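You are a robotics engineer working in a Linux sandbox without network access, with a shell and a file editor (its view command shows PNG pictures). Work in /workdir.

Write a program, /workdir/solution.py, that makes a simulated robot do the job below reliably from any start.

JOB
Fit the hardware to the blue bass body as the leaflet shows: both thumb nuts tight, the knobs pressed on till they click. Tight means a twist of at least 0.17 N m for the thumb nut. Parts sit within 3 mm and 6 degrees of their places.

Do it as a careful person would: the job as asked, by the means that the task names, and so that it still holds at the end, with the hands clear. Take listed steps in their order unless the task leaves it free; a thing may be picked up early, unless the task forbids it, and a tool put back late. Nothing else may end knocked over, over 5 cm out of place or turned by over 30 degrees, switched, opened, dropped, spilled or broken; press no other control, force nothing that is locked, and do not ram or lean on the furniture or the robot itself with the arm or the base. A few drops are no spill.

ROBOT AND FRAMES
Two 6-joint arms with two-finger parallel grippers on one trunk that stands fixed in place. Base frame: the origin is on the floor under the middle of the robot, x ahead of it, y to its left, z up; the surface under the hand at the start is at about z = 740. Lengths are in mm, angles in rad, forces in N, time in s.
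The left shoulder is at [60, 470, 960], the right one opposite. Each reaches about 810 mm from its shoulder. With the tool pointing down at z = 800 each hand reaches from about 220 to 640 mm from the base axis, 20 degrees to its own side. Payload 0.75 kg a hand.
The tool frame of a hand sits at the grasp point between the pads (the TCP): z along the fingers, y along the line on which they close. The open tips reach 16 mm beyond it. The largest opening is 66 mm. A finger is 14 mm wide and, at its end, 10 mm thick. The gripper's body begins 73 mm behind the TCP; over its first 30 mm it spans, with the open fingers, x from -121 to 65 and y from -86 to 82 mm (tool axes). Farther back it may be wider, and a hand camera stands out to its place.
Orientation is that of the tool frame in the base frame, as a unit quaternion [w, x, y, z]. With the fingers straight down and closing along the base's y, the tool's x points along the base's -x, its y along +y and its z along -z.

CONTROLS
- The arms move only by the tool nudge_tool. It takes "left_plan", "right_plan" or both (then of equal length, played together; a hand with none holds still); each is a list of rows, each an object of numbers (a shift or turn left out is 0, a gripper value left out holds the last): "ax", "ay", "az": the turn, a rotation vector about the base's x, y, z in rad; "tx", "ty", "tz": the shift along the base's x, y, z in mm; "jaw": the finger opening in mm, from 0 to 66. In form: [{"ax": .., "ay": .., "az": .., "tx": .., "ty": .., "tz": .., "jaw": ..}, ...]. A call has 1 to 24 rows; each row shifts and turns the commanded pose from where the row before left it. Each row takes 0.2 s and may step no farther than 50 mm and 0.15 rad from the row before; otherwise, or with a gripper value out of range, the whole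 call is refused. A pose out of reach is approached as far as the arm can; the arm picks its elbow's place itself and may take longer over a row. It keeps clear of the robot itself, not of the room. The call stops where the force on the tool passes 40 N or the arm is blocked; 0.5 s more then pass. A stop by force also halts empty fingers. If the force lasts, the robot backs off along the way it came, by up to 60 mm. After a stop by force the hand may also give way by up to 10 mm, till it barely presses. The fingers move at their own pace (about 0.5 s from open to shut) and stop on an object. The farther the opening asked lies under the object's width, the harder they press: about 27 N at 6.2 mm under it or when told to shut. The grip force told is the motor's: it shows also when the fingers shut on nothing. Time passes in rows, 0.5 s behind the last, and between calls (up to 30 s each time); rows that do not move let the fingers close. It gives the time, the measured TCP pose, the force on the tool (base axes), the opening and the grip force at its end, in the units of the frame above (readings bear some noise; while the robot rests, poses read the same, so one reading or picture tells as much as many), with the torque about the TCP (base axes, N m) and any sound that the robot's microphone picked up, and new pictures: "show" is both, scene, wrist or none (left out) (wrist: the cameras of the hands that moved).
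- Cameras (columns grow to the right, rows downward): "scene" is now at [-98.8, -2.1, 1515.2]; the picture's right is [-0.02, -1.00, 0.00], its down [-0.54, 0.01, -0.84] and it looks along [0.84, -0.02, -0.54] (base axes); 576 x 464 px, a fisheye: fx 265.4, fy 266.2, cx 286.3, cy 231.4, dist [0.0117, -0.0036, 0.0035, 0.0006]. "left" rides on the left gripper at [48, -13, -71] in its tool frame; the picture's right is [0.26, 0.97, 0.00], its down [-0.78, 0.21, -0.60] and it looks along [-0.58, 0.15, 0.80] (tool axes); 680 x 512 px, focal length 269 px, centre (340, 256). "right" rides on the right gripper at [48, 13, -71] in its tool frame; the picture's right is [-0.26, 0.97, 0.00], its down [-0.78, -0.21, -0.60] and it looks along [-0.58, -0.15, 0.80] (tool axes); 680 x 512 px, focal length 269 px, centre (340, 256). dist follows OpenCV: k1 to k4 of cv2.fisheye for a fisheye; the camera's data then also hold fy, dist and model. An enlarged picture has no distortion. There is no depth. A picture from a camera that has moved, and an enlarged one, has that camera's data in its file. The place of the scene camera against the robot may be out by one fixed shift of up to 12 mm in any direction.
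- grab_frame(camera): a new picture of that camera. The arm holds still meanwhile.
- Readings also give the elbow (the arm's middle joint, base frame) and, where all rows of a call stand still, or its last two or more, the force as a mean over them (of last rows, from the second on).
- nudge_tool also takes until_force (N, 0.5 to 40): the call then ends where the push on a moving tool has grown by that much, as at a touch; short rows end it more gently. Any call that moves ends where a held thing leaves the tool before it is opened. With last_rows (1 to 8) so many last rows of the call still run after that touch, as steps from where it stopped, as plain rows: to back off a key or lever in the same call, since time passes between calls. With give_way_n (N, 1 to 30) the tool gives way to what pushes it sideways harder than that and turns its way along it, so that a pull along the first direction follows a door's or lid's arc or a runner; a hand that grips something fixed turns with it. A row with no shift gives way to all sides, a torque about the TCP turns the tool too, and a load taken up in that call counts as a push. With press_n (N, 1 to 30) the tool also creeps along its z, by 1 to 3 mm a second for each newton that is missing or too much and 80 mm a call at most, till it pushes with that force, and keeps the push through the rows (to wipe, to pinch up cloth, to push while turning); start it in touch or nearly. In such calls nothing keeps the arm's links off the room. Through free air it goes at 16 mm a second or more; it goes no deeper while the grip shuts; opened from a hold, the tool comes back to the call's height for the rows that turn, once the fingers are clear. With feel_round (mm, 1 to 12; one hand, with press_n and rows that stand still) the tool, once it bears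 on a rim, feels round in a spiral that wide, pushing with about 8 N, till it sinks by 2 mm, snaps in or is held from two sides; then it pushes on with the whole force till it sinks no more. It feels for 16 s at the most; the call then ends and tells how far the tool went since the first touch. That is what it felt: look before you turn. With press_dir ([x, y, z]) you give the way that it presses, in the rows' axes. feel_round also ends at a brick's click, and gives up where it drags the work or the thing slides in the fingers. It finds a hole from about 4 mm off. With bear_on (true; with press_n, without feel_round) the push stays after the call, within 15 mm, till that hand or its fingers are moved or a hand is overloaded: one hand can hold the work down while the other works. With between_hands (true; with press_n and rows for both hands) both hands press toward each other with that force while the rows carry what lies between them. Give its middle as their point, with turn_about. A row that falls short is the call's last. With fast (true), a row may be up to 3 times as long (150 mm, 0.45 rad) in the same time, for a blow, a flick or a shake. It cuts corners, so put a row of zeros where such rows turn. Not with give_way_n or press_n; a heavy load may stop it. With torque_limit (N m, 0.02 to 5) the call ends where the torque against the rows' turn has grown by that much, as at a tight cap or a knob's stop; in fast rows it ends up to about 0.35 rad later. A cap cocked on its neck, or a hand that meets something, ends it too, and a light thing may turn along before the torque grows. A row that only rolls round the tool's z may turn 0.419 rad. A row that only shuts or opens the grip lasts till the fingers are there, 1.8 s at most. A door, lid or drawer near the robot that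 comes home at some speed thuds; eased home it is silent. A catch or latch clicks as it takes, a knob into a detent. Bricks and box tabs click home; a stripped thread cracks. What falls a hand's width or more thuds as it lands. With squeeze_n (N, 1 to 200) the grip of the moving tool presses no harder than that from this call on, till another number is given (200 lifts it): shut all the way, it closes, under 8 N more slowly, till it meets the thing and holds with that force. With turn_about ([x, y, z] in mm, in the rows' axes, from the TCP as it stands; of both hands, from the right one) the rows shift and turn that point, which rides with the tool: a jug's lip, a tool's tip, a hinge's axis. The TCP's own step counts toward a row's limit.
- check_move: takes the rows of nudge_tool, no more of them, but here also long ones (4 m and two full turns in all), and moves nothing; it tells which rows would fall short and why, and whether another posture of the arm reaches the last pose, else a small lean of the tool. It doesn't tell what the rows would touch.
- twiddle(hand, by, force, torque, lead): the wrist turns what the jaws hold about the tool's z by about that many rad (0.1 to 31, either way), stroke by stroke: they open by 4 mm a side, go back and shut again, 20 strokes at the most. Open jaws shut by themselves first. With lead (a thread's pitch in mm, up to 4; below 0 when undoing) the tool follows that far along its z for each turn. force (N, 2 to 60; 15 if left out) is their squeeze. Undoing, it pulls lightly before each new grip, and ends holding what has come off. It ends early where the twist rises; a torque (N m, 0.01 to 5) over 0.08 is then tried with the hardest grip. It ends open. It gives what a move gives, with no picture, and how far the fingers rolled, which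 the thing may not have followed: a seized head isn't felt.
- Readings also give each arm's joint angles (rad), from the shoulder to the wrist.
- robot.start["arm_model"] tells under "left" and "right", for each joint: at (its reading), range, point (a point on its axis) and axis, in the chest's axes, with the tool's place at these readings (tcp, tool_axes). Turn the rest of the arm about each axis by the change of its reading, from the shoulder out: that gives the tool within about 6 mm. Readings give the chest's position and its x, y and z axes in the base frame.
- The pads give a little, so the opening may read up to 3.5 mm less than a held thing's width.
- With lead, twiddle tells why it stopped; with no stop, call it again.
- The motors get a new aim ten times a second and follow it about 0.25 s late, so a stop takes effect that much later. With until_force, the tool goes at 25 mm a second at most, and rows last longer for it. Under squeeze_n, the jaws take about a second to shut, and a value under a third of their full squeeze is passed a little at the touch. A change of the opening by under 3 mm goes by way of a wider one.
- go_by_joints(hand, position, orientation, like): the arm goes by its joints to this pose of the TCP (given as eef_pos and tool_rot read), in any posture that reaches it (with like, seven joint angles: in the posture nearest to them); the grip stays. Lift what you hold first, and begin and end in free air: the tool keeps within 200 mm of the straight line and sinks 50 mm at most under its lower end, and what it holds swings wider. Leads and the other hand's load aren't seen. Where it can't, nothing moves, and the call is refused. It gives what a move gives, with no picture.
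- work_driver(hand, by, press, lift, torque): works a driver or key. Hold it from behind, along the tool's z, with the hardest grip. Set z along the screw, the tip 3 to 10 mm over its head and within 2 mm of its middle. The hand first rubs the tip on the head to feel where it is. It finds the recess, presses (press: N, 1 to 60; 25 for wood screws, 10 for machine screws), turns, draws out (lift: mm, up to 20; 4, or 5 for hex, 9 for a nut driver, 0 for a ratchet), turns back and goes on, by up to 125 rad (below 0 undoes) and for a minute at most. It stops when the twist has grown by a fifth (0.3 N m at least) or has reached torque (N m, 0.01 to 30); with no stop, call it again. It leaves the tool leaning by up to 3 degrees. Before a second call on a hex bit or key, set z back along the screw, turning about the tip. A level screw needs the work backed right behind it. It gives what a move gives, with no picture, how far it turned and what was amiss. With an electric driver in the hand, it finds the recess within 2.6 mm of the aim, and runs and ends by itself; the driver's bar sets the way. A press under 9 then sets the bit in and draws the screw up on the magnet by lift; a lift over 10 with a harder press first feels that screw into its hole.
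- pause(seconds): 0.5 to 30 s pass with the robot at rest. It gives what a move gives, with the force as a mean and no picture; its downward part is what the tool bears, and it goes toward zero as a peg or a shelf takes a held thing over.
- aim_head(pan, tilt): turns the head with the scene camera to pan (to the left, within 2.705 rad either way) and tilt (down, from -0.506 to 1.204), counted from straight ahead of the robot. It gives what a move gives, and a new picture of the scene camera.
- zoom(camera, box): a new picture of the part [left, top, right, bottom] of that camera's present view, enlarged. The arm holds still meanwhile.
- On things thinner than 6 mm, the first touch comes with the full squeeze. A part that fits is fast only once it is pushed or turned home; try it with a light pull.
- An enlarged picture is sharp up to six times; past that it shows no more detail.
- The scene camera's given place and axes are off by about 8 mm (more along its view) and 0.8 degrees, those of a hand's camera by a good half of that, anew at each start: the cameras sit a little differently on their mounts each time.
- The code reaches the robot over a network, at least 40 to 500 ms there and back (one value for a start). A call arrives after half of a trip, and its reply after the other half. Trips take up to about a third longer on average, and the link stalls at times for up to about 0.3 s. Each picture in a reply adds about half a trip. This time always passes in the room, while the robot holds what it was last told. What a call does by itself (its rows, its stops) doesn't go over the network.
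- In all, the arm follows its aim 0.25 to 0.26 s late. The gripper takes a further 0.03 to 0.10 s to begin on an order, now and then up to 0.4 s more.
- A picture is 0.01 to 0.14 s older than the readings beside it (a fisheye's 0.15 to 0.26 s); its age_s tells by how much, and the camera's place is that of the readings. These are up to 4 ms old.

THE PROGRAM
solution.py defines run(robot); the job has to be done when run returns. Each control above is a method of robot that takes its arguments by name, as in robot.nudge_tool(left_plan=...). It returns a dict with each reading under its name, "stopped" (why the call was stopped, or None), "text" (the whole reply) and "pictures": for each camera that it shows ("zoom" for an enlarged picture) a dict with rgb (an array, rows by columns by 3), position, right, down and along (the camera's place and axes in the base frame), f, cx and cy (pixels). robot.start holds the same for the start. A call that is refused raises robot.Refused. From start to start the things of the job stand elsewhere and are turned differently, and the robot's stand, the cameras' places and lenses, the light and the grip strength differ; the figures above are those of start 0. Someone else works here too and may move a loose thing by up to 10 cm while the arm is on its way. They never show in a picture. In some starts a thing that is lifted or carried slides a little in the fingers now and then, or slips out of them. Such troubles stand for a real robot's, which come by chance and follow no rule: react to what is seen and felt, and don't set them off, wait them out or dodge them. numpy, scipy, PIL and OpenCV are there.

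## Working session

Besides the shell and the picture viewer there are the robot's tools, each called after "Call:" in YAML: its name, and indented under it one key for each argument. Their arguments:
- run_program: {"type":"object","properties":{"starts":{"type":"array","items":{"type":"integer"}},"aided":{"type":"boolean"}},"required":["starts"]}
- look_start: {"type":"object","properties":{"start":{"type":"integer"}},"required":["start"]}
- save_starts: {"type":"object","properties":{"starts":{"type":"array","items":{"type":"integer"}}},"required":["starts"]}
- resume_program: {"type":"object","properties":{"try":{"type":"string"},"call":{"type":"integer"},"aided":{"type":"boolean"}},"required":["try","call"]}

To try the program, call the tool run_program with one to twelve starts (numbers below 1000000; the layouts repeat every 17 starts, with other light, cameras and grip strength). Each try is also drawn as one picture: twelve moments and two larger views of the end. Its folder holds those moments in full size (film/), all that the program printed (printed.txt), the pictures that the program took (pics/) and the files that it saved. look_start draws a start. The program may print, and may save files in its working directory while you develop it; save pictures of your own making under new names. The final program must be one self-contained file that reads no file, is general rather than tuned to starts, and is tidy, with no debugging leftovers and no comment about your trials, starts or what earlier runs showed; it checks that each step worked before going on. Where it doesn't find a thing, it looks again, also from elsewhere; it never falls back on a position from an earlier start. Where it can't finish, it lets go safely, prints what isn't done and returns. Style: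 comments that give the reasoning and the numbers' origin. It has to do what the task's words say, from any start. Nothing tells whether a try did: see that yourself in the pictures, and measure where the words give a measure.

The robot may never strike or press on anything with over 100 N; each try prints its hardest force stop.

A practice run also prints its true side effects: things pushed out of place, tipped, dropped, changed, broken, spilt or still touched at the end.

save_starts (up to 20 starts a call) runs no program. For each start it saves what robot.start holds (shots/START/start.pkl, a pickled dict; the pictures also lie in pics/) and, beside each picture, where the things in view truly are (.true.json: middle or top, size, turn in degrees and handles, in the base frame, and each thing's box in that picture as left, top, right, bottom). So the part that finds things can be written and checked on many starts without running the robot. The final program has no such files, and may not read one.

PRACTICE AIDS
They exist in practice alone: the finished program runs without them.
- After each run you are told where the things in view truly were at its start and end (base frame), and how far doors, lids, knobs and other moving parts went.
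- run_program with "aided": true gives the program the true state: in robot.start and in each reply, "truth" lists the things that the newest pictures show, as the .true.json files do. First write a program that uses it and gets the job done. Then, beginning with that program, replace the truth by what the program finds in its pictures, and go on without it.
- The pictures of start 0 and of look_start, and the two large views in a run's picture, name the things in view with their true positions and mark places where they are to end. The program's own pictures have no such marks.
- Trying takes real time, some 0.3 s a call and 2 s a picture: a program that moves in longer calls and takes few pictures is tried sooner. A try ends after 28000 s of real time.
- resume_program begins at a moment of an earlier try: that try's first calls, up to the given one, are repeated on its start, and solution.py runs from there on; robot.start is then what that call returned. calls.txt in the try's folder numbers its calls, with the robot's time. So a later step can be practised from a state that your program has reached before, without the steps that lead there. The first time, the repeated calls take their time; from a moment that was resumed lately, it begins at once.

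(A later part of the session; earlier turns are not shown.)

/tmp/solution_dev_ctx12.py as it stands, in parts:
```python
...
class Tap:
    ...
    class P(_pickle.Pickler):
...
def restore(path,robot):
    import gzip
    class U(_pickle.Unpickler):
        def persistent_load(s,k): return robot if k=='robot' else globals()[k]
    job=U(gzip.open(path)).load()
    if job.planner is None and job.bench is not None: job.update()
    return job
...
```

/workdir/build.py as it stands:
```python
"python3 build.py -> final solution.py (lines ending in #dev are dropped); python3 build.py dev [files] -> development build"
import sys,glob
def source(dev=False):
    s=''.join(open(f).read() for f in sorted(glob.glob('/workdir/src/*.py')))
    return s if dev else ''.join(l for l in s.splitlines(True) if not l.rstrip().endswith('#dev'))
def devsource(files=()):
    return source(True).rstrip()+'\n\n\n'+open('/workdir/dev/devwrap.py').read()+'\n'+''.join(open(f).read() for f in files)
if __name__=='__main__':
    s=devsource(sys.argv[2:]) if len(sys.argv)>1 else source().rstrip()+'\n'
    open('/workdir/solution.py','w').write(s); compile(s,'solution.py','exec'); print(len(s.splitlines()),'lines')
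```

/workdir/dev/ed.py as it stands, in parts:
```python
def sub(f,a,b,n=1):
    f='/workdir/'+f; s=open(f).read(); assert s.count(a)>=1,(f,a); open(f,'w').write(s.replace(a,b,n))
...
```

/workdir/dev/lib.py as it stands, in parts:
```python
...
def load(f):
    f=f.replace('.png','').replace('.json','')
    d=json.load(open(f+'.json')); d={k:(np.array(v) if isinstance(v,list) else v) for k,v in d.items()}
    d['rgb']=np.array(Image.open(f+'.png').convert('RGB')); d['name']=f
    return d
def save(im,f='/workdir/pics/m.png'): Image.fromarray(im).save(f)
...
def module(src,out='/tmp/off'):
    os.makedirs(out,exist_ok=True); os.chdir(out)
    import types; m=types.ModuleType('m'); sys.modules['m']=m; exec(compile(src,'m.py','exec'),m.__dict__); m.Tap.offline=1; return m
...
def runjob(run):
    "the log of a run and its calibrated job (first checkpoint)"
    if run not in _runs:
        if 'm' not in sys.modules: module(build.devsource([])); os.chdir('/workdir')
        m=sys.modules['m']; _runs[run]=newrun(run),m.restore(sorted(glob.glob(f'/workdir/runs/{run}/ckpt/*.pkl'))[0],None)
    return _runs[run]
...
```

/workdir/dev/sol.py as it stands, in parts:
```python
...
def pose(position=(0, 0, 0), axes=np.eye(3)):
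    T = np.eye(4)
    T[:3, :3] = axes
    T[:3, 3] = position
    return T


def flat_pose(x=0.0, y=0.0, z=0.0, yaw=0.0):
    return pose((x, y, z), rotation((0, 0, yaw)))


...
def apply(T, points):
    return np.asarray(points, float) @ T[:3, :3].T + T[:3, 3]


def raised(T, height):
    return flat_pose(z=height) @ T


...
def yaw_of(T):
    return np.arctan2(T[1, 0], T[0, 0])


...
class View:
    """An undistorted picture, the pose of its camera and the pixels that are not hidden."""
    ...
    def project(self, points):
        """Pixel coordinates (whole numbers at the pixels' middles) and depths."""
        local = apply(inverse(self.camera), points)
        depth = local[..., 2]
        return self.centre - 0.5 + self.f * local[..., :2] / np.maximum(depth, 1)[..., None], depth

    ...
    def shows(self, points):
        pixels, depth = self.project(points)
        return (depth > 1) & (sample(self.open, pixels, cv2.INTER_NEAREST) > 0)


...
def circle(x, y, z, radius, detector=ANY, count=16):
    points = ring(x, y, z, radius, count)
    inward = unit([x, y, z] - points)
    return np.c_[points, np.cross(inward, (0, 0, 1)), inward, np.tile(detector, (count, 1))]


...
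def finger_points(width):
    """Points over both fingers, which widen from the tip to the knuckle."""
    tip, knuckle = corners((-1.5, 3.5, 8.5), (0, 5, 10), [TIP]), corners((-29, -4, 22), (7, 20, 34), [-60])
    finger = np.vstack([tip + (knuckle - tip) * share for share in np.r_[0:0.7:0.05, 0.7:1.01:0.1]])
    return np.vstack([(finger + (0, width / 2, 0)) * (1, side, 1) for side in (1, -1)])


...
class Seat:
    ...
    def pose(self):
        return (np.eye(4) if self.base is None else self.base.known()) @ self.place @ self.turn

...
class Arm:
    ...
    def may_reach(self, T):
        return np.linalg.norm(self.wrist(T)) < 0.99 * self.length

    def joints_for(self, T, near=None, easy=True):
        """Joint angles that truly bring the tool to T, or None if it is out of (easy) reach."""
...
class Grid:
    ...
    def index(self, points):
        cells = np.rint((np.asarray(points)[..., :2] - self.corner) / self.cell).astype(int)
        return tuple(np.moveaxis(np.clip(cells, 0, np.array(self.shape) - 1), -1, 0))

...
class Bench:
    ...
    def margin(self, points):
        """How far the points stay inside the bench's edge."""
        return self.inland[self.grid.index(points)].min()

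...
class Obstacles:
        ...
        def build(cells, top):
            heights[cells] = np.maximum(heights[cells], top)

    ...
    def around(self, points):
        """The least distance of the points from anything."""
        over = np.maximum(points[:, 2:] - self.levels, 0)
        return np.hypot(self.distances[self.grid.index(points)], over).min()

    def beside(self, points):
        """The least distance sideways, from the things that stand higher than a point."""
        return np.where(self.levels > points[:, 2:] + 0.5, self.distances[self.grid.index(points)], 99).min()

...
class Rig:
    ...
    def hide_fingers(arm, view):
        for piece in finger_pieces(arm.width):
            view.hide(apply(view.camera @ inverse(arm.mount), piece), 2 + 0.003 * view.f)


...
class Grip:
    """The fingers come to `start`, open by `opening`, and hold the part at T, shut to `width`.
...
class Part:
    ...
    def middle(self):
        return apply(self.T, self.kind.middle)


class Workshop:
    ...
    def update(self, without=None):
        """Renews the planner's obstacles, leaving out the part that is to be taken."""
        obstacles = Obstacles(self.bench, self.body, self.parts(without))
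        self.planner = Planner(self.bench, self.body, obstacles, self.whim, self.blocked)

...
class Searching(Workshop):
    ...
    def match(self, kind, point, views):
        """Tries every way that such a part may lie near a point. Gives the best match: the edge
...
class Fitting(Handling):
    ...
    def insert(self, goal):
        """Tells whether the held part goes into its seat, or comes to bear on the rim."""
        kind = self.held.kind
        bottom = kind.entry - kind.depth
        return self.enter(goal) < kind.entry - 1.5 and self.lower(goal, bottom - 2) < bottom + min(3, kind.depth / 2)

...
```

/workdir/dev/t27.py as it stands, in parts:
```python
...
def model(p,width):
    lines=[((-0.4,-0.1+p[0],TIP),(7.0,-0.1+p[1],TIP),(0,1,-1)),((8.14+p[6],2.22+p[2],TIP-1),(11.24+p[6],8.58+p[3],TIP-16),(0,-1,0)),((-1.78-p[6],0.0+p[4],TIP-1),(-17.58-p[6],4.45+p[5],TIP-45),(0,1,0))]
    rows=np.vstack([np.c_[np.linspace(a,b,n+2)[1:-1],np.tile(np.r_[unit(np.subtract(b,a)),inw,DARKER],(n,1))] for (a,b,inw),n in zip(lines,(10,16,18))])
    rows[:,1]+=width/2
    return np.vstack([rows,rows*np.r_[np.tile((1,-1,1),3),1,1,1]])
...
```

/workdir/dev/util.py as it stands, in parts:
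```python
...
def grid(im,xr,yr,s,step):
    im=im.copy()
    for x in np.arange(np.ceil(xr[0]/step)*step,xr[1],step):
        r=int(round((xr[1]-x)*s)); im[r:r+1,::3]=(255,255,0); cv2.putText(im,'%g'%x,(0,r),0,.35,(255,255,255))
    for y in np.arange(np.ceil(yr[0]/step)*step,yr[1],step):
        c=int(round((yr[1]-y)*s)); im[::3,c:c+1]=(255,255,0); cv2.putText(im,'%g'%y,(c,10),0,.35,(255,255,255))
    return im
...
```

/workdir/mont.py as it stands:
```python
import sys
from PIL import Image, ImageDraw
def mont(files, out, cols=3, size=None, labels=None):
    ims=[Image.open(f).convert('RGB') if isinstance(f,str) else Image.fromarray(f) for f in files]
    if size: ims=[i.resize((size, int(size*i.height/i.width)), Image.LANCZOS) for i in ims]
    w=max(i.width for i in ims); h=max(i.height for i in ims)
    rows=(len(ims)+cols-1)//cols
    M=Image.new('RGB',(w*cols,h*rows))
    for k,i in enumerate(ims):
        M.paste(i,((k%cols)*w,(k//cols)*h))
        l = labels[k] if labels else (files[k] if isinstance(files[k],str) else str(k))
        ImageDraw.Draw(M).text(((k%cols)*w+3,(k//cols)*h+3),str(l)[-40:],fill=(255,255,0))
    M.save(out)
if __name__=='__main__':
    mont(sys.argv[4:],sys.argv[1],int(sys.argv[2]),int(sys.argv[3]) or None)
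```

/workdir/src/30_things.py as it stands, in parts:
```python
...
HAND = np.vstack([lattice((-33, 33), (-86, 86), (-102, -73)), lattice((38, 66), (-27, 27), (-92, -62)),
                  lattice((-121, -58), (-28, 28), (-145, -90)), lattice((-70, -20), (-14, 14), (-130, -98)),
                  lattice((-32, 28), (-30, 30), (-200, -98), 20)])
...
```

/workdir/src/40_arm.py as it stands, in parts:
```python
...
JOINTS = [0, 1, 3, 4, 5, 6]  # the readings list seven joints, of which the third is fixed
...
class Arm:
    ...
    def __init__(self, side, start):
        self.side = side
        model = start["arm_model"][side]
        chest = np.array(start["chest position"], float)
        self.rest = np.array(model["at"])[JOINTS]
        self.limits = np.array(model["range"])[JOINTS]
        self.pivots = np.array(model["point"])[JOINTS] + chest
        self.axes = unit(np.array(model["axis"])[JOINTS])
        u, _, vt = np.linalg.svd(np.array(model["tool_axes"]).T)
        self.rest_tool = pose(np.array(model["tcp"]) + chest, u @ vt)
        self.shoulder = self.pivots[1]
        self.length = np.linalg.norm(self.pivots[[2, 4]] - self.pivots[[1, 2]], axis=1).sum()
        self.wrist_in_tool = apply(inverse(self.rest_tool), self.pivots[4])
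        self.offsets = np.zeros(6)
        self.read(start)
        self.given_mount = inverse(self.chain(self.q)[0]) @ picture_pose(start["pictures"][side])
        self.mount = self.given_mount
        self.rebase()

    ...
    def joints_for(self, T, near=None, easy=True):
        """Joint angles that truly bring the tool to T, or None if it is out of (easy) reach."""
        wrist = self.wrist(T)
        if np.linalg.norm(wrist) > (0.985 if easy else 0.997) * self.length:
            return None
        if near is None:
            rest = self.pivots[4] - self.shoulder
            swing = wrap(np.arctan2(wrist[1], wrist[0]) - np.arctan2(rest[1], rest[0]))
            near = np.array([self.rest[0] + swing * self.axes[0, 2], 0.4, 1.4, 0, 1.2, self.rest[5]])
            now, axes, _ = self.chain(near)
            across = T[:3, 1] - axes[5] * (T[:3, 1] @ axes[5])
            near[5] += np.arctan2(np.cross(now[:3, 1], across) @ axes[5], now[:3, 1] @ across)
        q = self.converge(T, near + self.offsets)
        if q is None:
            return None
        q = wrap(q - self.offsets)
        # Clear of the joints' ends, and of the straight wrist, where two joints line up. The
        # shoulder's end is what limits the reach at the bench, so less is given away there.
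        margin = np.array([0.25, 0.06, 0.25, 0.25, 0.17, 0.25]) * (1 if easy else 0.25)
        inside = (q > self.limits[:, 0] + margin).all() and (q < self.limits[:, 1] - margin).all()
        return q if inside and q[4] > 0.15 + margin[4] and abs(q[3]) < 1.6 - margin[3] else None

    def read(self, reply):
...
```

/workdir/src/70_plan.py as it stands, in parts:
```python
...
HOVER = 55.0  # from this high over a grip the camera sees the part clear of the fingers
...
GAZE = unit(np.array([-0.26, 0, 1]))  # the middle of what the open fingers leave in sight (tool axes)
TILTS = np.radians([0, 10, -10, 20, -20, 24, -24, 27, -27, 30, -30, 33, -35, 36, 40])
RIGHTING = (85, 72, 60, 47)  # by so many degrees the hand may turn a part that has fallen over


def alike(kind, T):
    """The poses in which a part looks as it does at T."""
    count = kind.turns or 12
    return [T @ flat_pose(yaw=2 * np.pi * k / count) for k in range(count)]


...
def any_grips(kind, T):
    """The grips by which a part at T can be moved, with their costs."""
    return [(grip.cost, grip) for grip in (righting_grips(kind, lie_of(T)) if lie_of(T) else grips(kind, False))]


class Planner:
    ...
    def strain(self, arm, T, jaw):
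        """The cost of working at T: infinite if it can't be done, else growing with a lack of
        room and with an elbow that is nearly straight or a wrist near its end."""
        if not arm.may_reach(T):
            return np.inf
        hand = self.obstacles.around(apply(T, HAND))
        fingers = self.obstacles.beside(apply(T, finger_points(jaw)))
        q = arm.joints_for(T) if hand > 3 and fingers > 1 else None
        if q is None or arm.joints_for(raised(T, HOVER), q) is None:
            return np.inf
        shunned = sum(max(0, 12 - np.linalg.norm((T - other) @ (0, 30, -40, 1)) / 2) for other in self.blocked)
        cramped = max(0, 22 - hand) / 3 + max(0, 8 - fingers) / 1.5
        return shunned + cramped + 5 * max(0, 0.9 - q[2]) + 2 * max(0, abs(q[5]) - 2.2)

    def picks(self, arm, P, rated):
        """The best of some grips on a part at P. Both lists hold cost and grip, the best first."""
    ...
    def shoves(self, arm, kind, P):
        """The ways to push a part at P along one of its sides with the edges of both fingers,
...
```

```bash
cd /workdir && cat > dev/t121.py <<'E'
import sys; sys.path.insert(0,'/workdir/dev')
from lib import *
m=module(build.devsource([])); os.chdir('/workdir')
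J=m.restore('/workdir/runs/029_start91/ckpt/0374.pkl',None)
for arm in J.rig.arms:
  for kind in (m.SADDLE,m.KNOB,m.PICKUP):
    for tilt in (30,40,44,48,52):
        out=[]
        for hover in (55,45,35):
            g=m.Grip(np.minimum(kind.hold,(99,99,5.5)),0,np.radians(tilt),0,kind.size[1])
            T=m.raised(g.start,hover)
            v=m.View(J.rig.lenses[arm.side],T@arm.mount); arm.width=66; m.Rig.hide_fingers(arm,v)
            px=v.project(kind.points)[0]
            out.append('%d: shows %.2f top %d'%(hover,v.shows(kind.points).mean(),px[:,1].min()))
        print(arm.side,kind.name,tilt,out,'hand low %.0f'%m.apply(g.start,m.HAND)[:,2].min())
E
python3 -W ignore dev/t121.py | grep -v "^left.*\(knob\|pickup\)"; grep -n "HOVER" src/*.py | cut -c1-150
```

```text
left saddle 30 ['55: shows 1.00 top 45', '45: shows 1.00 top 60', '35: shows 1.00 top 76'] hand low 44
left saddle 40 ['55: shows 1.00 top 14', '45: shows 1.00 top 35', '35: shows 1.00 top 57'] hand low 28
left saddle 44 ['55: shows 0.96 top 1', '45: shows 1.00 top 25', '35: shows 1.00 top 50'] hand low 22
left saddle 48 ['55: shows 0.92 top -12', '45: shows 1.00 top 15', '35: shows 1.00 top 43'] hand low 15
left saddle 52 ['55: shows 0.85 top -25', '45: shows 1.00 top 5', '35: shows 1.00 top 36'] hand low 8
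right saddle 30 ['55: shows 1.00 top 69', '45: shows 1.00 top 85', '35: shows 1.00 top 103'] hand low 44
right saddle 40 ['55: shows 1.00 top 42', '45: shows 1.00 top 64', '35: shows 1.00 top 87'] hand low 28
right saddle 44 ['55: shows 1.00 top 31', '45: shows 1.00 top 55', '35: shows 1.00 top 81'] hand low 22
right saddle 48 ['55: shows 1.00 top 20', '45: shows 1.00 top 47', '35: shows 1.00 top 75'] hand low 15
right saddle 52 ['55: shows 1.00 top 8', '45: shows 1.00 top 39', '35: shows 1.00 top 70'] hand low 8
right knob 30 ['55: shows 1.00 top 72', '45: shows 1.00 top 88', '35: shows 1.00 top 105'] hand low 43
right knob 40 ['55: shows 1.00 top 45', '45: shows 1.00 top 67', '35: shows 1.00 top 90'] hand low 27
right knob 44 ['55: shows 1.00 top 34', '45: shows 1.00 top 59', '35: shows 1.00 top 84'] hand low 21
right knob 48 ['55: shows 1.00 top 23', '45: shows 1.00 top 50', '35: shows 1.00 top 78'] hand low 14
right knob 52 ['55: shows 1.00 top 12', '45: shows 1.00 top 43', '35: shows 1.00 top 73'] hand low 7
right pickup 30 ['55: shows 0.89 top -59', '45: shows 0.93 top -43', '35: shows 0.97 top -26'] hand low 44
right pickup 40 ['55: shows 0.82 top -110', '45: shows 0.88 top -83', '35: shows 0.95 top -53'] hand low 28
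right pickup 44 ['55: shows 0.81 top -133', '45: shows 0.87 top -99', '35: shows 0.94 top -63'] hand low 22
right pickup 48 ['55: shows 0.79 top -157', '45: shows 0.87 top -116', '35: shows 0.93 top -72'] hand low 15
right pickup 52 ['55: shows 0.77 top -183', '45: shows 0.86 top -132', '35: shows 0.93 top -80'] hand low 8
src/70_plan.py:7:HOVER = 55.0  # from this high over a grip the camera sees the part clear of the fingers
src/70_plan.py:118:        if q is None or arm.joints_for(raised(T, HOVER), q) is None:
src/85_fetch.py:52:        self.travel(arm, raised(part.T @ start, HOVER))
src/90_run.py:107:            self.travel(arm, raised(self.body @ start, HOVER))
```

```bash
cd /workdir && python3 - <<'E'
import sys; sys.path.insert(0,'/workdir/dev')
from ed import *
sub('src/70_plan.py','''HOVER = 55.0  # from this high over a grip the camera sees the part clear of the fingers
''','')
sub('src/70_plan.py','''TILTS = np.radians([0, 10, -10, 20, -20, 24, -24, 27, -27, 30, -30, 33, -35, 36, 40])
''','''# Slanting fingers reach farther; beyond these tilts one of the hand's cameras would touch the bench.
TILTS = np.radians([0, 10, -10, 20, -20, 24, -24, 27, -27, 30, -30, 33, -35, 36, 40, 44, 48, 52])
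''')
sub('src/70_plan.py','''def alike(kind, T):''','''def hovering(T):
    """From so high over a grip the camera sees the part clear of the fingers. Where these
    slant it has to be lower, or the part would drop out of the picture."""
    return raised(T, min(55, 62 * abs(T[2, 2])))


def alike(kind, T):''')
sub('src/70_plan.py','raised(T, HOVER)','hovering(T)')
sub('src/85_fetch.py','raised(part.T @ start, HOVER)','hovering(part.T @ start)')
sub('src/90_run.py','raised(self.body @ start, HOVER)','hovering(self.body @ start)')
E
cat > dev/t122.py <<'E'
# which places that a moved part may get to leave no way to take it
import sys,time; sys.path.insert(0,'/workdir/dev')
from lib import *
m=module(build.devsource([])); os.chdir('/workdir')
rng=np.random.default_rng(int(sys.argv[1])); runs=sorted(glob.glob('runs/0[23][0789]_start*/ckpt'))[int(sys.argv[1])::2]
t0=time.time(); n=bad=steep=0
for r in runs:
    fs=sorted(glob.glob(r+'/*.pkl'))
    if not fs: continue
    try: J=m.restore(fs[0],None)
    except Exception as e: continue
    for part in list(J.loose):
        J.update(without=part); pl=J.planner; kind=part.kind
        far=min(np.linalg.norm(part.middle()[:2]-a.shoulder[:2]) for a in J.rig.arms)
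        for k in range(6):
            a=rng.uniform(0,2*np.pi); d=rng.uniform(50,100)
            T=m.flat_pose(d*np.cos(a),d*np.sin(a))@part.T
            pts=m.apply(T,kind.points); low=pts.copy(); low[:,2]=J.bench.level+1
            if pl.obstacles.beside(low)<8 or J.bench.margin(pts)<15: continue
            n+=1
            gs=m.any_grips(kind,T); best=None
            for arm in J.rig.arms[::-1]:
                for c,g in gs:
                    if pl.strain(arm,T@g.start,g.opening)<np.inf:
                        best=(c,g) if best is None or c<best[0] else best; break
                if best and best[0]<2: break
            mid=m.apply(T,kind.middle); dist=min(np.linalg.norm(mid[:2]-a.shoulder[:2]) for a in J.rig.arms)
            if best is None:
                sh=any(True for arm in J.rig.arms for _ in pl.shoves(arm,kind,T)); bad+=not sh
                print(r.split('/')[1],kind.name,mid.round(),'dist %d'%dist,'shove' if sh else 'NONE',flush=True)
            elif best[1].tilt>0.72: steep+=1
    if time.time()-t0>450: break
print('n',n,'none',bad,'steep',steep)
E
(python3 -W ignore dev/t122.py 0 > /tmp/c0.txt 2>&1 &) ; python3 -W ignore dev/t122.py 1 > /tmp/c1.txt 2>&1; sleep 20; cat /tmp/c0.txt /tmp/c1.txt | cut -c1-120
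```

```text
Traceback (most recent call last):
  File "/workdir/dev/t122.py", line 13, in <module>
    J.update(without=part); pl=J.planner; kind=part.kind
    ~~~~~~~~^^^^^^^^^^^^^^
  File "m.py", line 1667, in update
AttributeError: 'Fitting' object has no attribute 'blocked'
Traceback (most recent call last):
  File "/workdir/dev/t122.py", line 13, in <module>
    J.update(without=part); pl=J.planner; kind=part.kind
    ~~~~~~~~^^^^^^^^^^^^^^
  File "m.py", line 1667, in update
AttributeError: 'Fitting' object has no attribute 'blocked'
```

```bash
cd /workdir && sed -i "s#sorted(glob.glob('runs/0\[23\]\[0789\]_start\*/ckpt'))#sorted(glob.glob('runs/02[6-9]_start*/ckpt')+glob.glob('runs/030_start*/ckpt'))#; s#    for part in list(J.loose):#    J.blocked=[]\n    for part in list(J.loose):#" dev/t122.py && (python3 -W ignore dev/t122.py 0 > /tmp/c0.txt 2>&1 &) ; python3 -W ignore dev/t122.py 1 > /tmp/c1.txt 2>&1; sleep 20; cat /tmp/c0.txt /tmp/c1.txt | cut -c1-120
```

```text
026_start80 saddle [673.  47. 747.] dist 744 NONE
026_start82 saddle [630. -31. 747.] dist 719 NONE
026_start84 knob [ 778. -384.  750.] dist 722 NONE
026_start84 pickup [402. 367. 753.] dist 357 NONE
026_start86 thumb rest [422. 391. 746.] dist 370 NONE
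029_start88 saddle [ 668. -105.  748.] dist 709 NONE
029_start92 pickup [311. 358. 753.] dist 274 NONE
029_start94 knob [ 774. -589.  749.] dist 723 NONE
029_start94 knob [ 792. -376.  749.] dist 737 NONE
029_start94 knob [ 765. -412.  749.] dist 707 NONE
029_start94 saddle [247. 430. 747.] dist 191 NONE
030_start100 saddle [640.  19. 746.] dist 734 NONE
030_start102 battery [ 724. -450.  748.] dist 664 NONE
030_start102 saddle [624.   7. 747.] dist 730 NONE
030_start102 thumb rest [646.  55. 747.] dist 717 NONE
030_start102 thumb rest [687. 114. 747.] dist 721 NONE
030_start102 thumb rest [685. 171. 747.] dist 692 NONE
030_start102 saddle [399. 276. 747.] dist 390 NONE
030_start98 battery [ 801. -591.  749.] dist 751 NONE
030_start98 battery [ 808. -602.  749.] dist 759 NONE
n 502 none 20 steep 13
026_start83 knob [ 759. -490.  749.] dist 699 NONE
026_start85 saddle [691. -81. 746.] dist 741 NONE
026_start85 thumb rest [664.  73. 746.] dist 723 NONE
026_start85 thumb rest [667. 125. 746.] dist 698 NONE
029_start91 saddle [635. -58. 747.] dist 707 NONE
029_start91 saddle [656. -41. 747.] dist 734 NONE
029_start93 saddle [735. 156. 748.] dist 744 NONE
029_start95 knob [ 707. -418.  750.] dist 649 NONE
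030_start101 saddle [707. 169. 748.] dist 713 NONE
030_start97 saddle [688.  97. 746.] dist 730 NONE
030_start97 saddle [249. 415. 746.] dist 196 NONE
n 514 none 11 steep 11
```

```bash
cd /workdir && cat > dev/t123.py <<'E'
import sys,time,re; sys.path.insert(0,'/workdir/dev')
from lib import *
m=module(build.devsource([])); os.chdir('/workdir')
cases=[('029_start91','saddle',661,-45)]
for l in open('/tmp/c0.txt').readlines()+open('/tmp/c1.txt').readlines():
    k=re.match(r'(\S+) ([a-z ]+) \[(.*)\]',l)
    if k: cases.append((k.group(1),k.group(2),*[float(x) for x in k.group(3).split()[:2]]))
tiles=[]
for run,name,x,y in cases:
    J=m.restore(sorted(glob.glob(f'runs/{run}/ckpt/*.pkl'))[0],None); J.blocked=[]
    part=min((p for p in J.loose if p.kind.name==name),key=lambda p:np.hypot(*(p.middle()[:2]-(x,y))))
    J.update(without=part); pl=J.planner; ob=pl.obstacles; kind=part.kind
    T=m.flat_pose(*(np.array([x,y])-part.middle()[:2]))@part.T
    if x==661: T=m.flat_pose(x,y,J.bench.level,np.radians(32))
    best=(-99,)
    for arm in J.rig.arms:
        for c,g in m.any_grips(kind,T):
            G=T@g.start
            if not arm.may_reach(G): continue
            h=ob.around(m.apply(G,m.HAND)); f=ob.beside(m.apply(G,m.finger_points(g.opening)))
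            s=min(h-3,f-1)
            if s>best[0] and arm.joints_for(G) is not None: best=(s,h,f,np.degrees(g.tilt),arm.side,G)
    print(run[-8:],name,x,y,[round(float(v),1) for v in best[:4]],best[4:5])
    H=np.maximum(J.bench.loose,ob.ground-J.bench.level); g=J.bench.grid
    im=cv2.applyColorMap(np.clip(np.sqrt(H)*16,0,255).astype(np.uint8),cv2.COLORMAP_TURBO)[...,::-1].copy()
    i,j=g.index(m.apply(T,kind.points)); im[i,j]=255
    if len(best)>1: i,j=g.index(m.apply(best[5],m.HAND)); im[i,j]=(255,0,255)
    i,j=g.index(np.array([[x,y,0]])); im=np.pad(im,((80,80),(80,80),(0,0)))[i[0]:i[0]+160,j[0]:j[0]+160][::-1,::-1].copy()
    cv2.putText(im,'%d %d'%(x,y),(2,10),0,.35,(255,255,255)); tiles.append(im)
tiles+=[tiles[0]*0]*(-len(tiles)%8)
save(np.vstack([np.hstack(tiles[k:k+8]) for k in range(0,len(tiles),8)]))
E
python3 -W ignore dev/t123.py
```

```text
_start91 saddle 661 -45 [-99.0] ()
_start80 saddle 673.0 47.0 [-99.0] ()
_start82 saddle 630.0 -31.0 [-3.0, 0.0, 0.0, 44.0] ('right',)
_start84 knob 778.0 -384.0 [-3.0, 0.0, 0.0, 48.0] ('right',)
_start84 pickup 402.0 367.0 [-3.0, 0.0, 0.0, 0.0] ('left',)
_start86 thumb rest 422.0 391.0 [-1.0, 2.0, 0.0, -30.0] ('left',)
_start88 saddle 668.0 -105.0 [-0.2, 2.8, 18.0, 40.0] ('right',)
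_start92 pickup 311.0 358.0 [-3.0, 0.0, 0.0, 0.0] ('left',)
_start94 knob 774.0 -589.0 [-3.0, 0.0, 4.0, 48.0] ('right',)
_start94 knob 792.0 -376.0 [-99.0] ()
_start94 knob 765.0 -412.0 [-1.0, 2.0, 0.0, 40.0] ('right',)
_start94 saddle 247.0 430.0 [-3.0, 0.0, 0.0, -10.0] ('left',)
start100 saddle 640.0 19.0 [-99.0] ()
start102 battery 724.0 -450.0 [-1.0, 2.0, 0.0, 30.0] ('right',)
start102 saddle 624.0 7.0 [-99.0] ()
start102 thumb rest 646.0 55.0 [-99.0] ()
start102 thumb rest 687.0 114.0 [-99.0] ()
start102 thumb rest 685.0 171.0 [-99.0] ()
start102 saddle 399.0 276.0 [-1.0, 4.0, 0.0, 36.0] ('left',)
_start98 battery 801.0 -591.0 [-99.0] ()
_start98 battery 808.0 -602.0 [-99.0] ()
_start83 knob 759.0 -490.0 [-1.0, 10.0, 0.0, 44.0] ('right',)
_start85 saddle 691.0 -81.0 [-99.0] ()
_start85 thumb rest 664.0 73.0 [-99.0] ()
_start85 thumb rest 667.0 125.0 [-99.0] ()
_start91 saddle 635.0 -58.0 [-3.0, 0.0, 10.0, 40.0] ('right',)
_start91 saddle 656.0 -41.0 [-99.0] ()
_start93 saddle 735.0 156.0 [-99.0] ()
_start95 knob 707.0 -418.0 [1.0, 6.4, 2.0, -30.0] ('right',)
start101 saddle 707.0 169.0 [-1.0, 14.0, 0.0, 44.0] ('left',)
_start97 saddle 688.0 97.0 [-99.0] ()
_start97 saddle 249.0 415.0 [-3.0, 0.0, 0.0, -10.0] ('left',)
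```

View /workdir/pics/m.png

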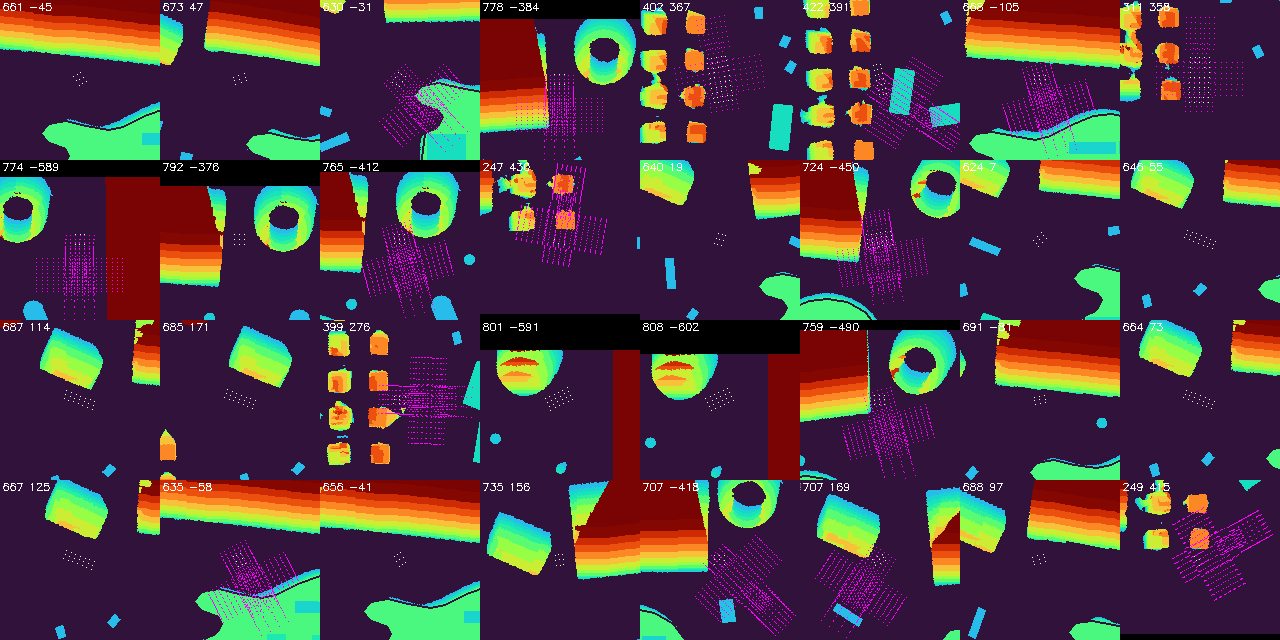

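```bash
cd /workdir && cat > dev/t124.py <<'E'
import sys,time,re; sys.path.insert(0,'/workdir/dev')
from lib import *
m=module(build.devsource([])); os.chdir('/workdir')
for run in ('029_start91','030_start102','026_start85'):
  J=m.restore(sorted(glob.glob(f'runs/{run}/ckpt/*.pkl'))[0],None)
  for arm in J.rig.arms:
    print(run,arm.side,'offsets',np.degrees(arm.offsets).round(1))
    b=-np.sign(arm.shoulder[1])*np.radians(35); d=np.array([np.cos(b),np.sin(b),0])
    line=[]
    for tilt in (20,30,36,40,44,48,52):
      out=[]
      for h in (5.5,12.5):
        g=m.Grip((0,0,h),b,np.radians(tilt),0,15)
        for easy in (True,False):
            last=None
            for r in range(600,790,2):
                q=arm.joints_for(m.pose(np.r_[arm.shoulder[:2],J.bench.level]+r*d)@g.start,easy=easy)
                if q is None: break
                last=r,q
            out.append(last[0] if last else 0)
      line.append('%d:%s'%(tilt,out))
    print(' '.join(line),last[1])
E
python3 -W ignore dev/t124.py
```

```text
029_start91 left offsets [-0.8 -0.   0.1  3.8 -3.6  2.3]Traceback (most recent call last):
  File "/workdir/dev/t124.py", line 22, in <module>
    print(' '.join(line),last[1])
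                         ~~~~^^^
TypeError: 'NoneType' object is not subscriptable
```

```bash
cd /workdir && sed -i 's/                if q is None: break/                if q is None: continue/; s/range(600,790,2)/range(560,790,3)/; s/,last\[1\])/,last and last[1])/' dev/t124.py && python3 -W ignore dev/t124.py
```

```text
029_start91 left offsets [-0.8 -0.   0.1  3.8 -3.6  2.3]
20:[656, 662, 659, 665] 30:[686, 692, 689, 695] 36:[701, 710, 704, 710] 40:[710, 719, 713, 719] 44:[716, 725, 719, 728] 48:[722, 731, 725, 734] 52:[0, 737, 0, 740] [ 0.62  1.2   0.79 -0.07  0.31 -0.04]
029_start91 right offsets [-1.4 -0.3  0.5  0.8 -0.1  1.2]
20:[656, 662, 659, 665] 30:[686, 692, 689, 695] 36:[701, 707, 704, 710] 40:[710, 716, 713, 719] 44:[716, 725, 719, 728] 48:[0, 731, 0, 734] 52:[0, 737, 0, 740] [ 0.63  1.2   0.78 -0.01  0.25 -0.02]
030_start102 left offsets [-0.   0.  -0.1  0.4 -0.2  1.1]
20:[656, 662, 659, 665] 30:[686, 692, 689, 695] 36:[701, 710, 704, 710] 40:[710, 719, 713, 719] 44:[719, 725, 722, 728] 48:[0, 731, 728, 734] 52:[0, 737, 0, 740] [ 0.61  1.2   0.79 -0.01  0.25 -0.02]
030_start102 right offsets [ 1.   0.2 -0.1 -3.  -0.5 -1.6]
20:[659, 662, 659, 665] 30:[689, 695, 689, 695] 36:[704, 710, 704, 710] 40:[710, 719, 713, 722] 44:[719, 725, 722, 728] 48:[0, 734, 728, 734] 52:[0, 737, 0, 740] [0.59 1.19 0.79 0.05 0.25 0.03]
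026_start85 left offsets [-0.1  0.1 -0.2  0.4 -0.2  1. ]
20:[656, 662, 659, 665] 30:[686, 692, 689, 695] 36:[701, 710, 704, 710] 40:[710, 719, 713, 719] 44:[719, 725, 719, 728] 48:[0, 731, 0, 734] 52:[0, 737, 0, 740] [ 0.61  1.2   0.79 -0.01  0.25 -0.02]
026_start85 right offsets [ 1.2  0.3 -0.2 -3.  -0.4 -1.4]
20:[659, 662, 659, 665] 30:[689, 695, 689, 695] 36:[704, 710, 704, 710] 40:[710, 719, 713, 722] 44:[719, 725, 722, 728] 48:[0, 734, 728, 734] 52:[0, 737, 0, 740] [0.59 1.2  0.79 0.05 0.25 0.02]
```

```bash
cd /workdir && python3 - <<'E'
import sys; sys.path.insert(0,'/workdir/dev')
from ed import *
sub('src/40_arm.py','''        # Clear of the joints' ends, and of the straight wrist, where two joints line up. The
        # shoulder's end is what limits the reach at the bench, so less is given away there.
        margin = np.array([0.25, 0.06, 0.25, 0.25, 0.17, 0.25]) * (1 if easy else 0.25)
        inside = (q > self.limits[:, 0] + margin).all() and (q < self.limits[:, 1] - margin).all()
        return q if inside and q[4] > 0.15 + margin[4] and abs(q[3]) < 1.6 - margin[3] else None
''','''        return q if self.leeway(q) > (1 if easy else 0.25) else None

    def leeway(self, q):
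        """How far the joints are from their ends, in shares of what easy work needs. The
        shoulder's end is what limits the reach at the bench, so less is given away there."""
        room = np.minimum(q - self.limits[:, 0], self.limits[:, 1] - q)
        return (room / (0.25, 0.06, 0.25, 0.25, 0.17, 0.25)).min()
''')
sub('src/40_arm.py','''        self.limits = np.array(model["range"])[JOINTS]
''','''        self.limits = np.array(model["range"])[JOINTS]
        # The forearm isn't to turn over, nor the wrist to get straight, where two joints line up.
        self.limits[3], self.limits[4, 0] = (-1.6, 1.6), 0.15
''')
sub('src/70_plan.py','''        room and with an elbow that is nearly straight or a wrist near its end."""
''','''        room and with an elbow that is nearly straight or a joint near its end. The very rim
        of the arm's reach is used only after two attempts have failed."""
''')
sub('src/70_plan.py','''        q = arm.joints_for(T) if hand > 3 and fingers > 1 else None
        if q is None or arm.joints_for(hovering(T), q) is None:
            return np.inf
''','''        easy = self.whim < 2
        q = arm.joints_for(T, easy=easy) if hand > 3 and fingers > 1 else None
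        if q is None or arm.joints_for(hovering(T), q, easy) is None:
            return np.inf
''')
sub('src/70_plan.py','''        return shunned + cramped + 5 * max(0, 0.9 - q[2]) + 2 * max(0, abs(q[5]) - 2.2)
''','''        stretched = 5 * max(0, 0.9 - q[2]) + 2 * max(0, abs(q[5]) - 2.2) + 40 * max(0, 1 - arm.leeway(q))
        return shunned + cramped + stretched
''')
E
grep -n "limits" src/*.py | cut -c1-140
cat > dev/t125.py <<'E'
import sys,time,re; sys.path.insert(0,'/workdir/dev')
from lib import *
m=module(build.devsource([])); os.chdir('/workdir')
cases=[('029_start91','saddle',661,-45)]
for l in open('/tmp/c0.txt').readlines()+open('/tmp/c1.txt').readlines():
    k=re.match(r'(\S+) ([a-z ]+) \[(.*)\]',l)
    if k: cases.append((k.group(1),k.group(2),*[float(x) for x in k.group(3).split()[:2]]))
for run,name,x,y in cases:
    J=m.restore(sorted(glob.glob(f'runs/{run}/ckpt/*.pkl'))[0],None); J.blocked=[]; J.whim=2
    for a in J.rig.arms: a.limits[3],a.limits[4,0]=(-1.6,1.6),.15
    part=min((p for p in J.loose if p.kind.name==name),key=lambda p:np.hypot(*(p.middle()[:2]-(x,y))))
    J.update(without=part); pl=J.planner; kind=part.kind
    T=m.flat_pose(*(np.array([x,y])-part.middle()[:2]))@part.T
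    if x==661: T=m.flat_pose(x,y,J.bench.level,np.radians(32))
    t=time.time(); out=[]
    for arm in J.rig.arms:
        p=pl.picks(arm,T,m.any_grips(kind,T))
        if p:
            G=T@p[0][1].start; q=arm.joints_for(G,easy=False)
            out.append('%s n%d cost %.0f tilt %.0f leeway %.2f hand %.0f'%(arm.side,len(p),p[0][0],np.degrees(p[0][1].tilt),arm.leeway(q),pl.obstacles.around(m.apply(G,m.HAND))))
    print(run[-8:],name,x,y,'dist %d'%min(np.hypot(x-a.shoulder[0],y-a.shoulder[1]) for a in J.rig.arms),out,'%.1fs'%(time.time()-t))
E
python3 -W ignore dev/t125.py
```

```text
src/40_arm.py:21:        self.limits = np.array(model["range"])[JOINTS]
src/40_arm.py:23:        self.limits[3], self.limits[4, 0] = (-1.6, 1.6), 0.15
src/40_arm.py:94:        shoulder's end is what limits the reach at the bench, so less is given away there."""
src/40_arm.py:95:        room = np.minimum(q - self.limits[:, 0], self.limits[:, 1] - q)
src/60_rig.py:12:    """The matrix that scales a pose's error to 1 at these limits (mm and degrees)."""
_start91 saddle 661 -45 dist 736 [] 0.8s
_start80 saddle 673.0 47.0 dist 744 [] 0.3s
_start82 saddle 630.0 -31.0 dist 719 [] 0.3s
_start84 knob 778.0 -384.0 dist 722 [] 0.4s
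_start84 pickup 402.0 367.0 dist 357 [] 2.5s
_start86 thumb rest 422.0 391.0 dist 370 [] 3.3s
_start88 saddle 668.0 -105.0 dist 709 ['right n1 cost 46 tilt 40 leeway 0.44 hand 3'] 0.4s
_start92 pickup 311.0 358.0 dist 274 [] 2.1s
_start94 knob 774.0 -589.0 dist 723 [] 0.1s
_start94 knob 792.0 -376.0 dist 737 [] 0.1s
_start94 knob 765.0 -412.0 dist 707 [] 0.2s
_start94 saddle 247.0 430.0 dist 191 [] 3.8s
start100 saddle 640.0 19.0 dist 734 ['left n9 cost 30 tilt 48 leeway 0.65 hand 9'] 0.5s
start102 battery 724.0 -450.0 dist 664 ['right n3 cost 46 tilt 48 leeway 0.36 hand 20'] 1.3s
start102 saddle 624.0 7.0 dist 729 ['left n16 cost 15 tilt 48 leeway 0.96 hand 17'] 0.8s
start102 thumb rest 646.0 55.0 dist 718 [] 0.2s
start102 thumb rest 687.0 114.0 dist 721 [] 0.1s
start102 thumb rest 685.0 171.0 dist 692 [] 0.2s
start102 saddle 399.0 276.0 dist 390 ['left n2 cost 43 tilt 52 leeway 0.46 hand 4'] 3.6s
_start98 battery 801.0 -591.0 dist 750 [] 0.1s
_start98 battery 808.0 -602.0 dist 759 [] 0.2s
_start83 knob 759.0 -490.0 dist 699 [] 0.2s
_start85 saddle 691.0 -81.0 dist 741 [] 0.2s
_start85 thumb rest 664.0 73.0 dist 722 [] 0.1s
_start85 thumb rest 667.0 125.0 dist 698 ['left n2 cost 45 tilt 52 leeway 0.44 hand 10'] 0.2s
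_start91 saddle 635.0 -58.0 dist 707 [] 0.4s
_start91 saddle 656.0 -41.0 dist 734 [] 0.2s
_start93 saddle 735.0 156.0 dist 744 [] 0.2s
_start95 knob 707.0 -418.0 dist 648 ['right n16 cost 10 tilt 44 leeway 2.85 hand 19'] 0.5s
start101 saddle 707.0 169.0 dist 713 [] 0.3s
_start97 saddle 688.0 97.0 dist 730 ['left n11 cost 24 tilt 48 leeway 0.84 hand 11'] 0.3s
_start97 saddle 249.0 415.0 dist 196 [] 2.9s
```

```bash
cd /workdir && cat > dev/t126.py <<'E'
import sys,time,re; sys.path.insert(0,'/workdir/dev')
from lib import *
m=module(build.devsource([])); os.chdir('/workdir')
J=m.restore(sorted(glob.glob(f'runs/029_start91/ckpt/*.pkl'))[0],None); J.blocked=[]; J.whim=2
for a in J.rig.arms: a.limits[3],a.limits[4,0]=(-1.6,1.6),.15
J.loose=[p for p in J.loose if p.kind is not m.SADDLE]; J.update(); ob=J.planner.obstacles
arm=J.rig.right; P=m.flat_pose(661,-45,J.bench.level,np.radians(32)); rows=[]
print(arm.shoulder)
for c,g in m.any_grips(m.SADDLE,P):
    G=P@g.start
    if not arm.may_reach(G): continue
    lw=arm.leeway; arm.leeway=lambda q:9; q=arm.joints_for(G,easy=False); del arm.leeway
    if q is None: continue
    qh=arm.joints_for(m.hovering(G),q,False)
    rows.append([arm.leeway(q),np.degrees(g.tilt),np.degrees(m.yaw_of(G)),*g.start[:3,3],ob.around(m.apply(G,m.HAND)),ob.beside(m.apply(G,m.finger_points(g.opening))),*q[[1,2,3,4]],qh is not None])
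rows=np.array(rows); print(rows[np.argsort(-rows[:,0])][:12])
E
python3 -W ignore dev/t126.py
```

```text
[  60.1 -470.1  960.1]
[[   0.63   52.   -133.    -13.65   -1.89   24.55    0.     16.      1.18    0.84    0.74    0.31    1.  ]
 [   0.6    48.   -148.    -13.18    0.     25.02    0.     18.79    1.19    0.8    -0.19    0.33    1.  ]
 [   0.53   52.   -133.    -13.65   -1.89   22.05    0.     16.      1.19    0.84    0.75    0.3     1.  ]
 [   0.51   52.   -148.     -7.3     0.     29.05    0.     21.97    1.19    0.82   -0.27    0.24    1.  ]
 [   0.5    48.   -148.    -13.18    0.     22.52    0.     18.79    1.19    0.79   -0.19    0.33    1.  ]
 [   0.43   52.   -148.     -7.3     0.     24.55    0.     16.79    1.2     0.81   -0.27    0.23    1.  ]
 [   0.33   52.   -148.     -7.3     0.     22.05    0.     16.79    1.2     0.81   -0.27    0.23    1.  ]
 [   0.28   52.   -148.    -13.9     0.     24.55    0.     11.59    1.16    0.88   -0.32    0.2     1.  ]
 [   0.27   52.   -148.    -13.9     0.     22.05    0.     11.59    1.17    0.88   -0.32    0.2     1.  ]
 [   0.26   48.   -133.    -12.95   -1.7    25.02    0.     20.79    1.21    0.75    0.49    0.41    1.  ]
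 [   0.25   52.   -133.     -7.05   -1.89   29.05    0.     20.79    1.21    0.78    0.66    0.34    1.  ]
 [   0.16   48.   -133.    -12.95   -1.7    22.52    0.     20.79    1.21    0.75    0.49    0.41    1.  ]]
```

```bash
cd /workdir && cat >> dev/t126.py <<'E'
for c,g in m.any_grips(m.SADDLE,P):
    G=P@g.start
    if abs(np.degrees(g.tilt)-48)<1 and abs(np.degrees(m.yaw_of(G))+148)<1 and abs(g.start[0,3]+13.18)<.1 and g.start[2,3]>24:
        pts=m.apply(G,m.HAND); d=np.array([ob.around(p[None]) for p in pts]); k=np.argsort(d)[:8]
        for i in k: print(m.HAND[i],pts[i]-(0,0,J.bench.level),d[i],J.bench.loose[J.bench.grid.index(pts[i][None])],ob.ground[J.bench.grid.index(pts[i][None])]-J.bench.level)
        print((d<3).sum())
E
python3 -W ignore dev/t126.py | tail -9; grep -n "^HAND" -A3 src/30_things.py
```

```text
[ 56.67  27.   -72.  ] [557.99 -77.53  31.09] 0.0 [0.] [42.]
[ 56.67  27.   -82.  ] [551.68 -81.47  37.78] 0.0 [0.] [42.]
[ 66.  27. -92.] [540.09 -88.72  37.54] 0.0 [0.] [42.]
[ 66.   16.2 -82. ] [552.11 -93.94  30.84] 0.0 [0.] [42.]
[ 66.    5.4 -92. ] [ 551.53 -107.04   37.54] 0.0 [0.] [42.]
[ 66.   16.2 -92. ] [545.81 -97.88  37.54] 0.0 [0.] [42.]
[ 66.   -5.4 -92. ] [ 557.26 -116.19   37.54] 0.0 [0.] [42.]
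[ 66.  27. -62.] [558.99 -76.9   17.46] 0.0 [0.] [42.]
24
35:HAND = np.vstack([lattice((-33, 33), (-86, 86), (-102, -73)), lattice((38, 66), (-27, 27), (-92, -62)),
36-                  lattice((-121, -58), (-28, 28), (-145, -90)), lattice((-70, -20), (-14, 14), (-130, -98)),
37-                  lattice((-32, 28), (-30, 30), (-200, -98), 20)])
38-PAD = np.array([3.5, 0, TIP])  # the middle of the fingertips, which are 10 mm wide there
```

```bash
cd /workdir && python3 - <<'E'
import glob,json,numpy as np,os,cv2
from PIL import Image
fs=sorted(glob.glob('/workdir/runs/033_start108/pics/*.json'),key=lambda f:int(os.path.basename(f).split('_')[0]))
tiles=[];near=[]
for f in fs:
    d=json.load(open(f))
    if 'position' not in d or 'scene' in f: continue
    p=np.array(d['position'])
    def pr(x):
        v=np.array(x)-p; z=v@np.array(d['along'])
        return np.array([d['cx']+d['f']*(v@np.array(d['right']))/z,d['cy']+d['f']*(v@np.array(d['down']))/z]),z
    (a,z),(b,_)=pr([640,-108,747]),pr([661,-45,747])
    near.append((int(np.linalg.norm(p-[640,-108,747])),os.path.basename(f)[:-5]))
    if z>0 and all(10<u[0]<670 and 10<u[1]<500 for u in (a,b)) and int(os.path.basename(f).split('_')[0])<330:
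        im=np.array(Image.open(f[:-4]+'png').convert('RGB')); c=((a+b)/2).astype(int); r=int(70*d['f']/z)
        t=cv2.resize(np.pad(im,((r,r),(r,r),(0,0)))[c[1]:c[1]+2*r,c[0]:c[0]+2*r],(200,200)); t=(255*(t/255)**.7).astype(np.uint8)
        for u,col in ((a,(255,0,0)),(b,(0,255,255))): cv2.circle(t,tuple(((u-c+r)*100/r).astype(int)),22,col,1)
        cv2.putText(t,os.path.basename(f)[:-5],(2,12),0,.45,(255,255,0)); tiles.append(t)
print(len(tiles),sorted(near)[:8]); tiles=tiles[:28]; tiles+=[tiles[0]*0]*(-len(tiles)%7)
Image.fromarray(np.vstack([np.hstack(tiles[k:k+7]) for k in range(0,len(tiles),7)])).save('pics/m.png')
E
```

```text
33 [(141, '614_zoom'), (146, '109_zoom'), (230, '616_zoom'), (260, '059_zoom'), (271, '043_zoom'), (272, '041_zoom'), (277, '382_right'), (277, '383_zoom')]
```

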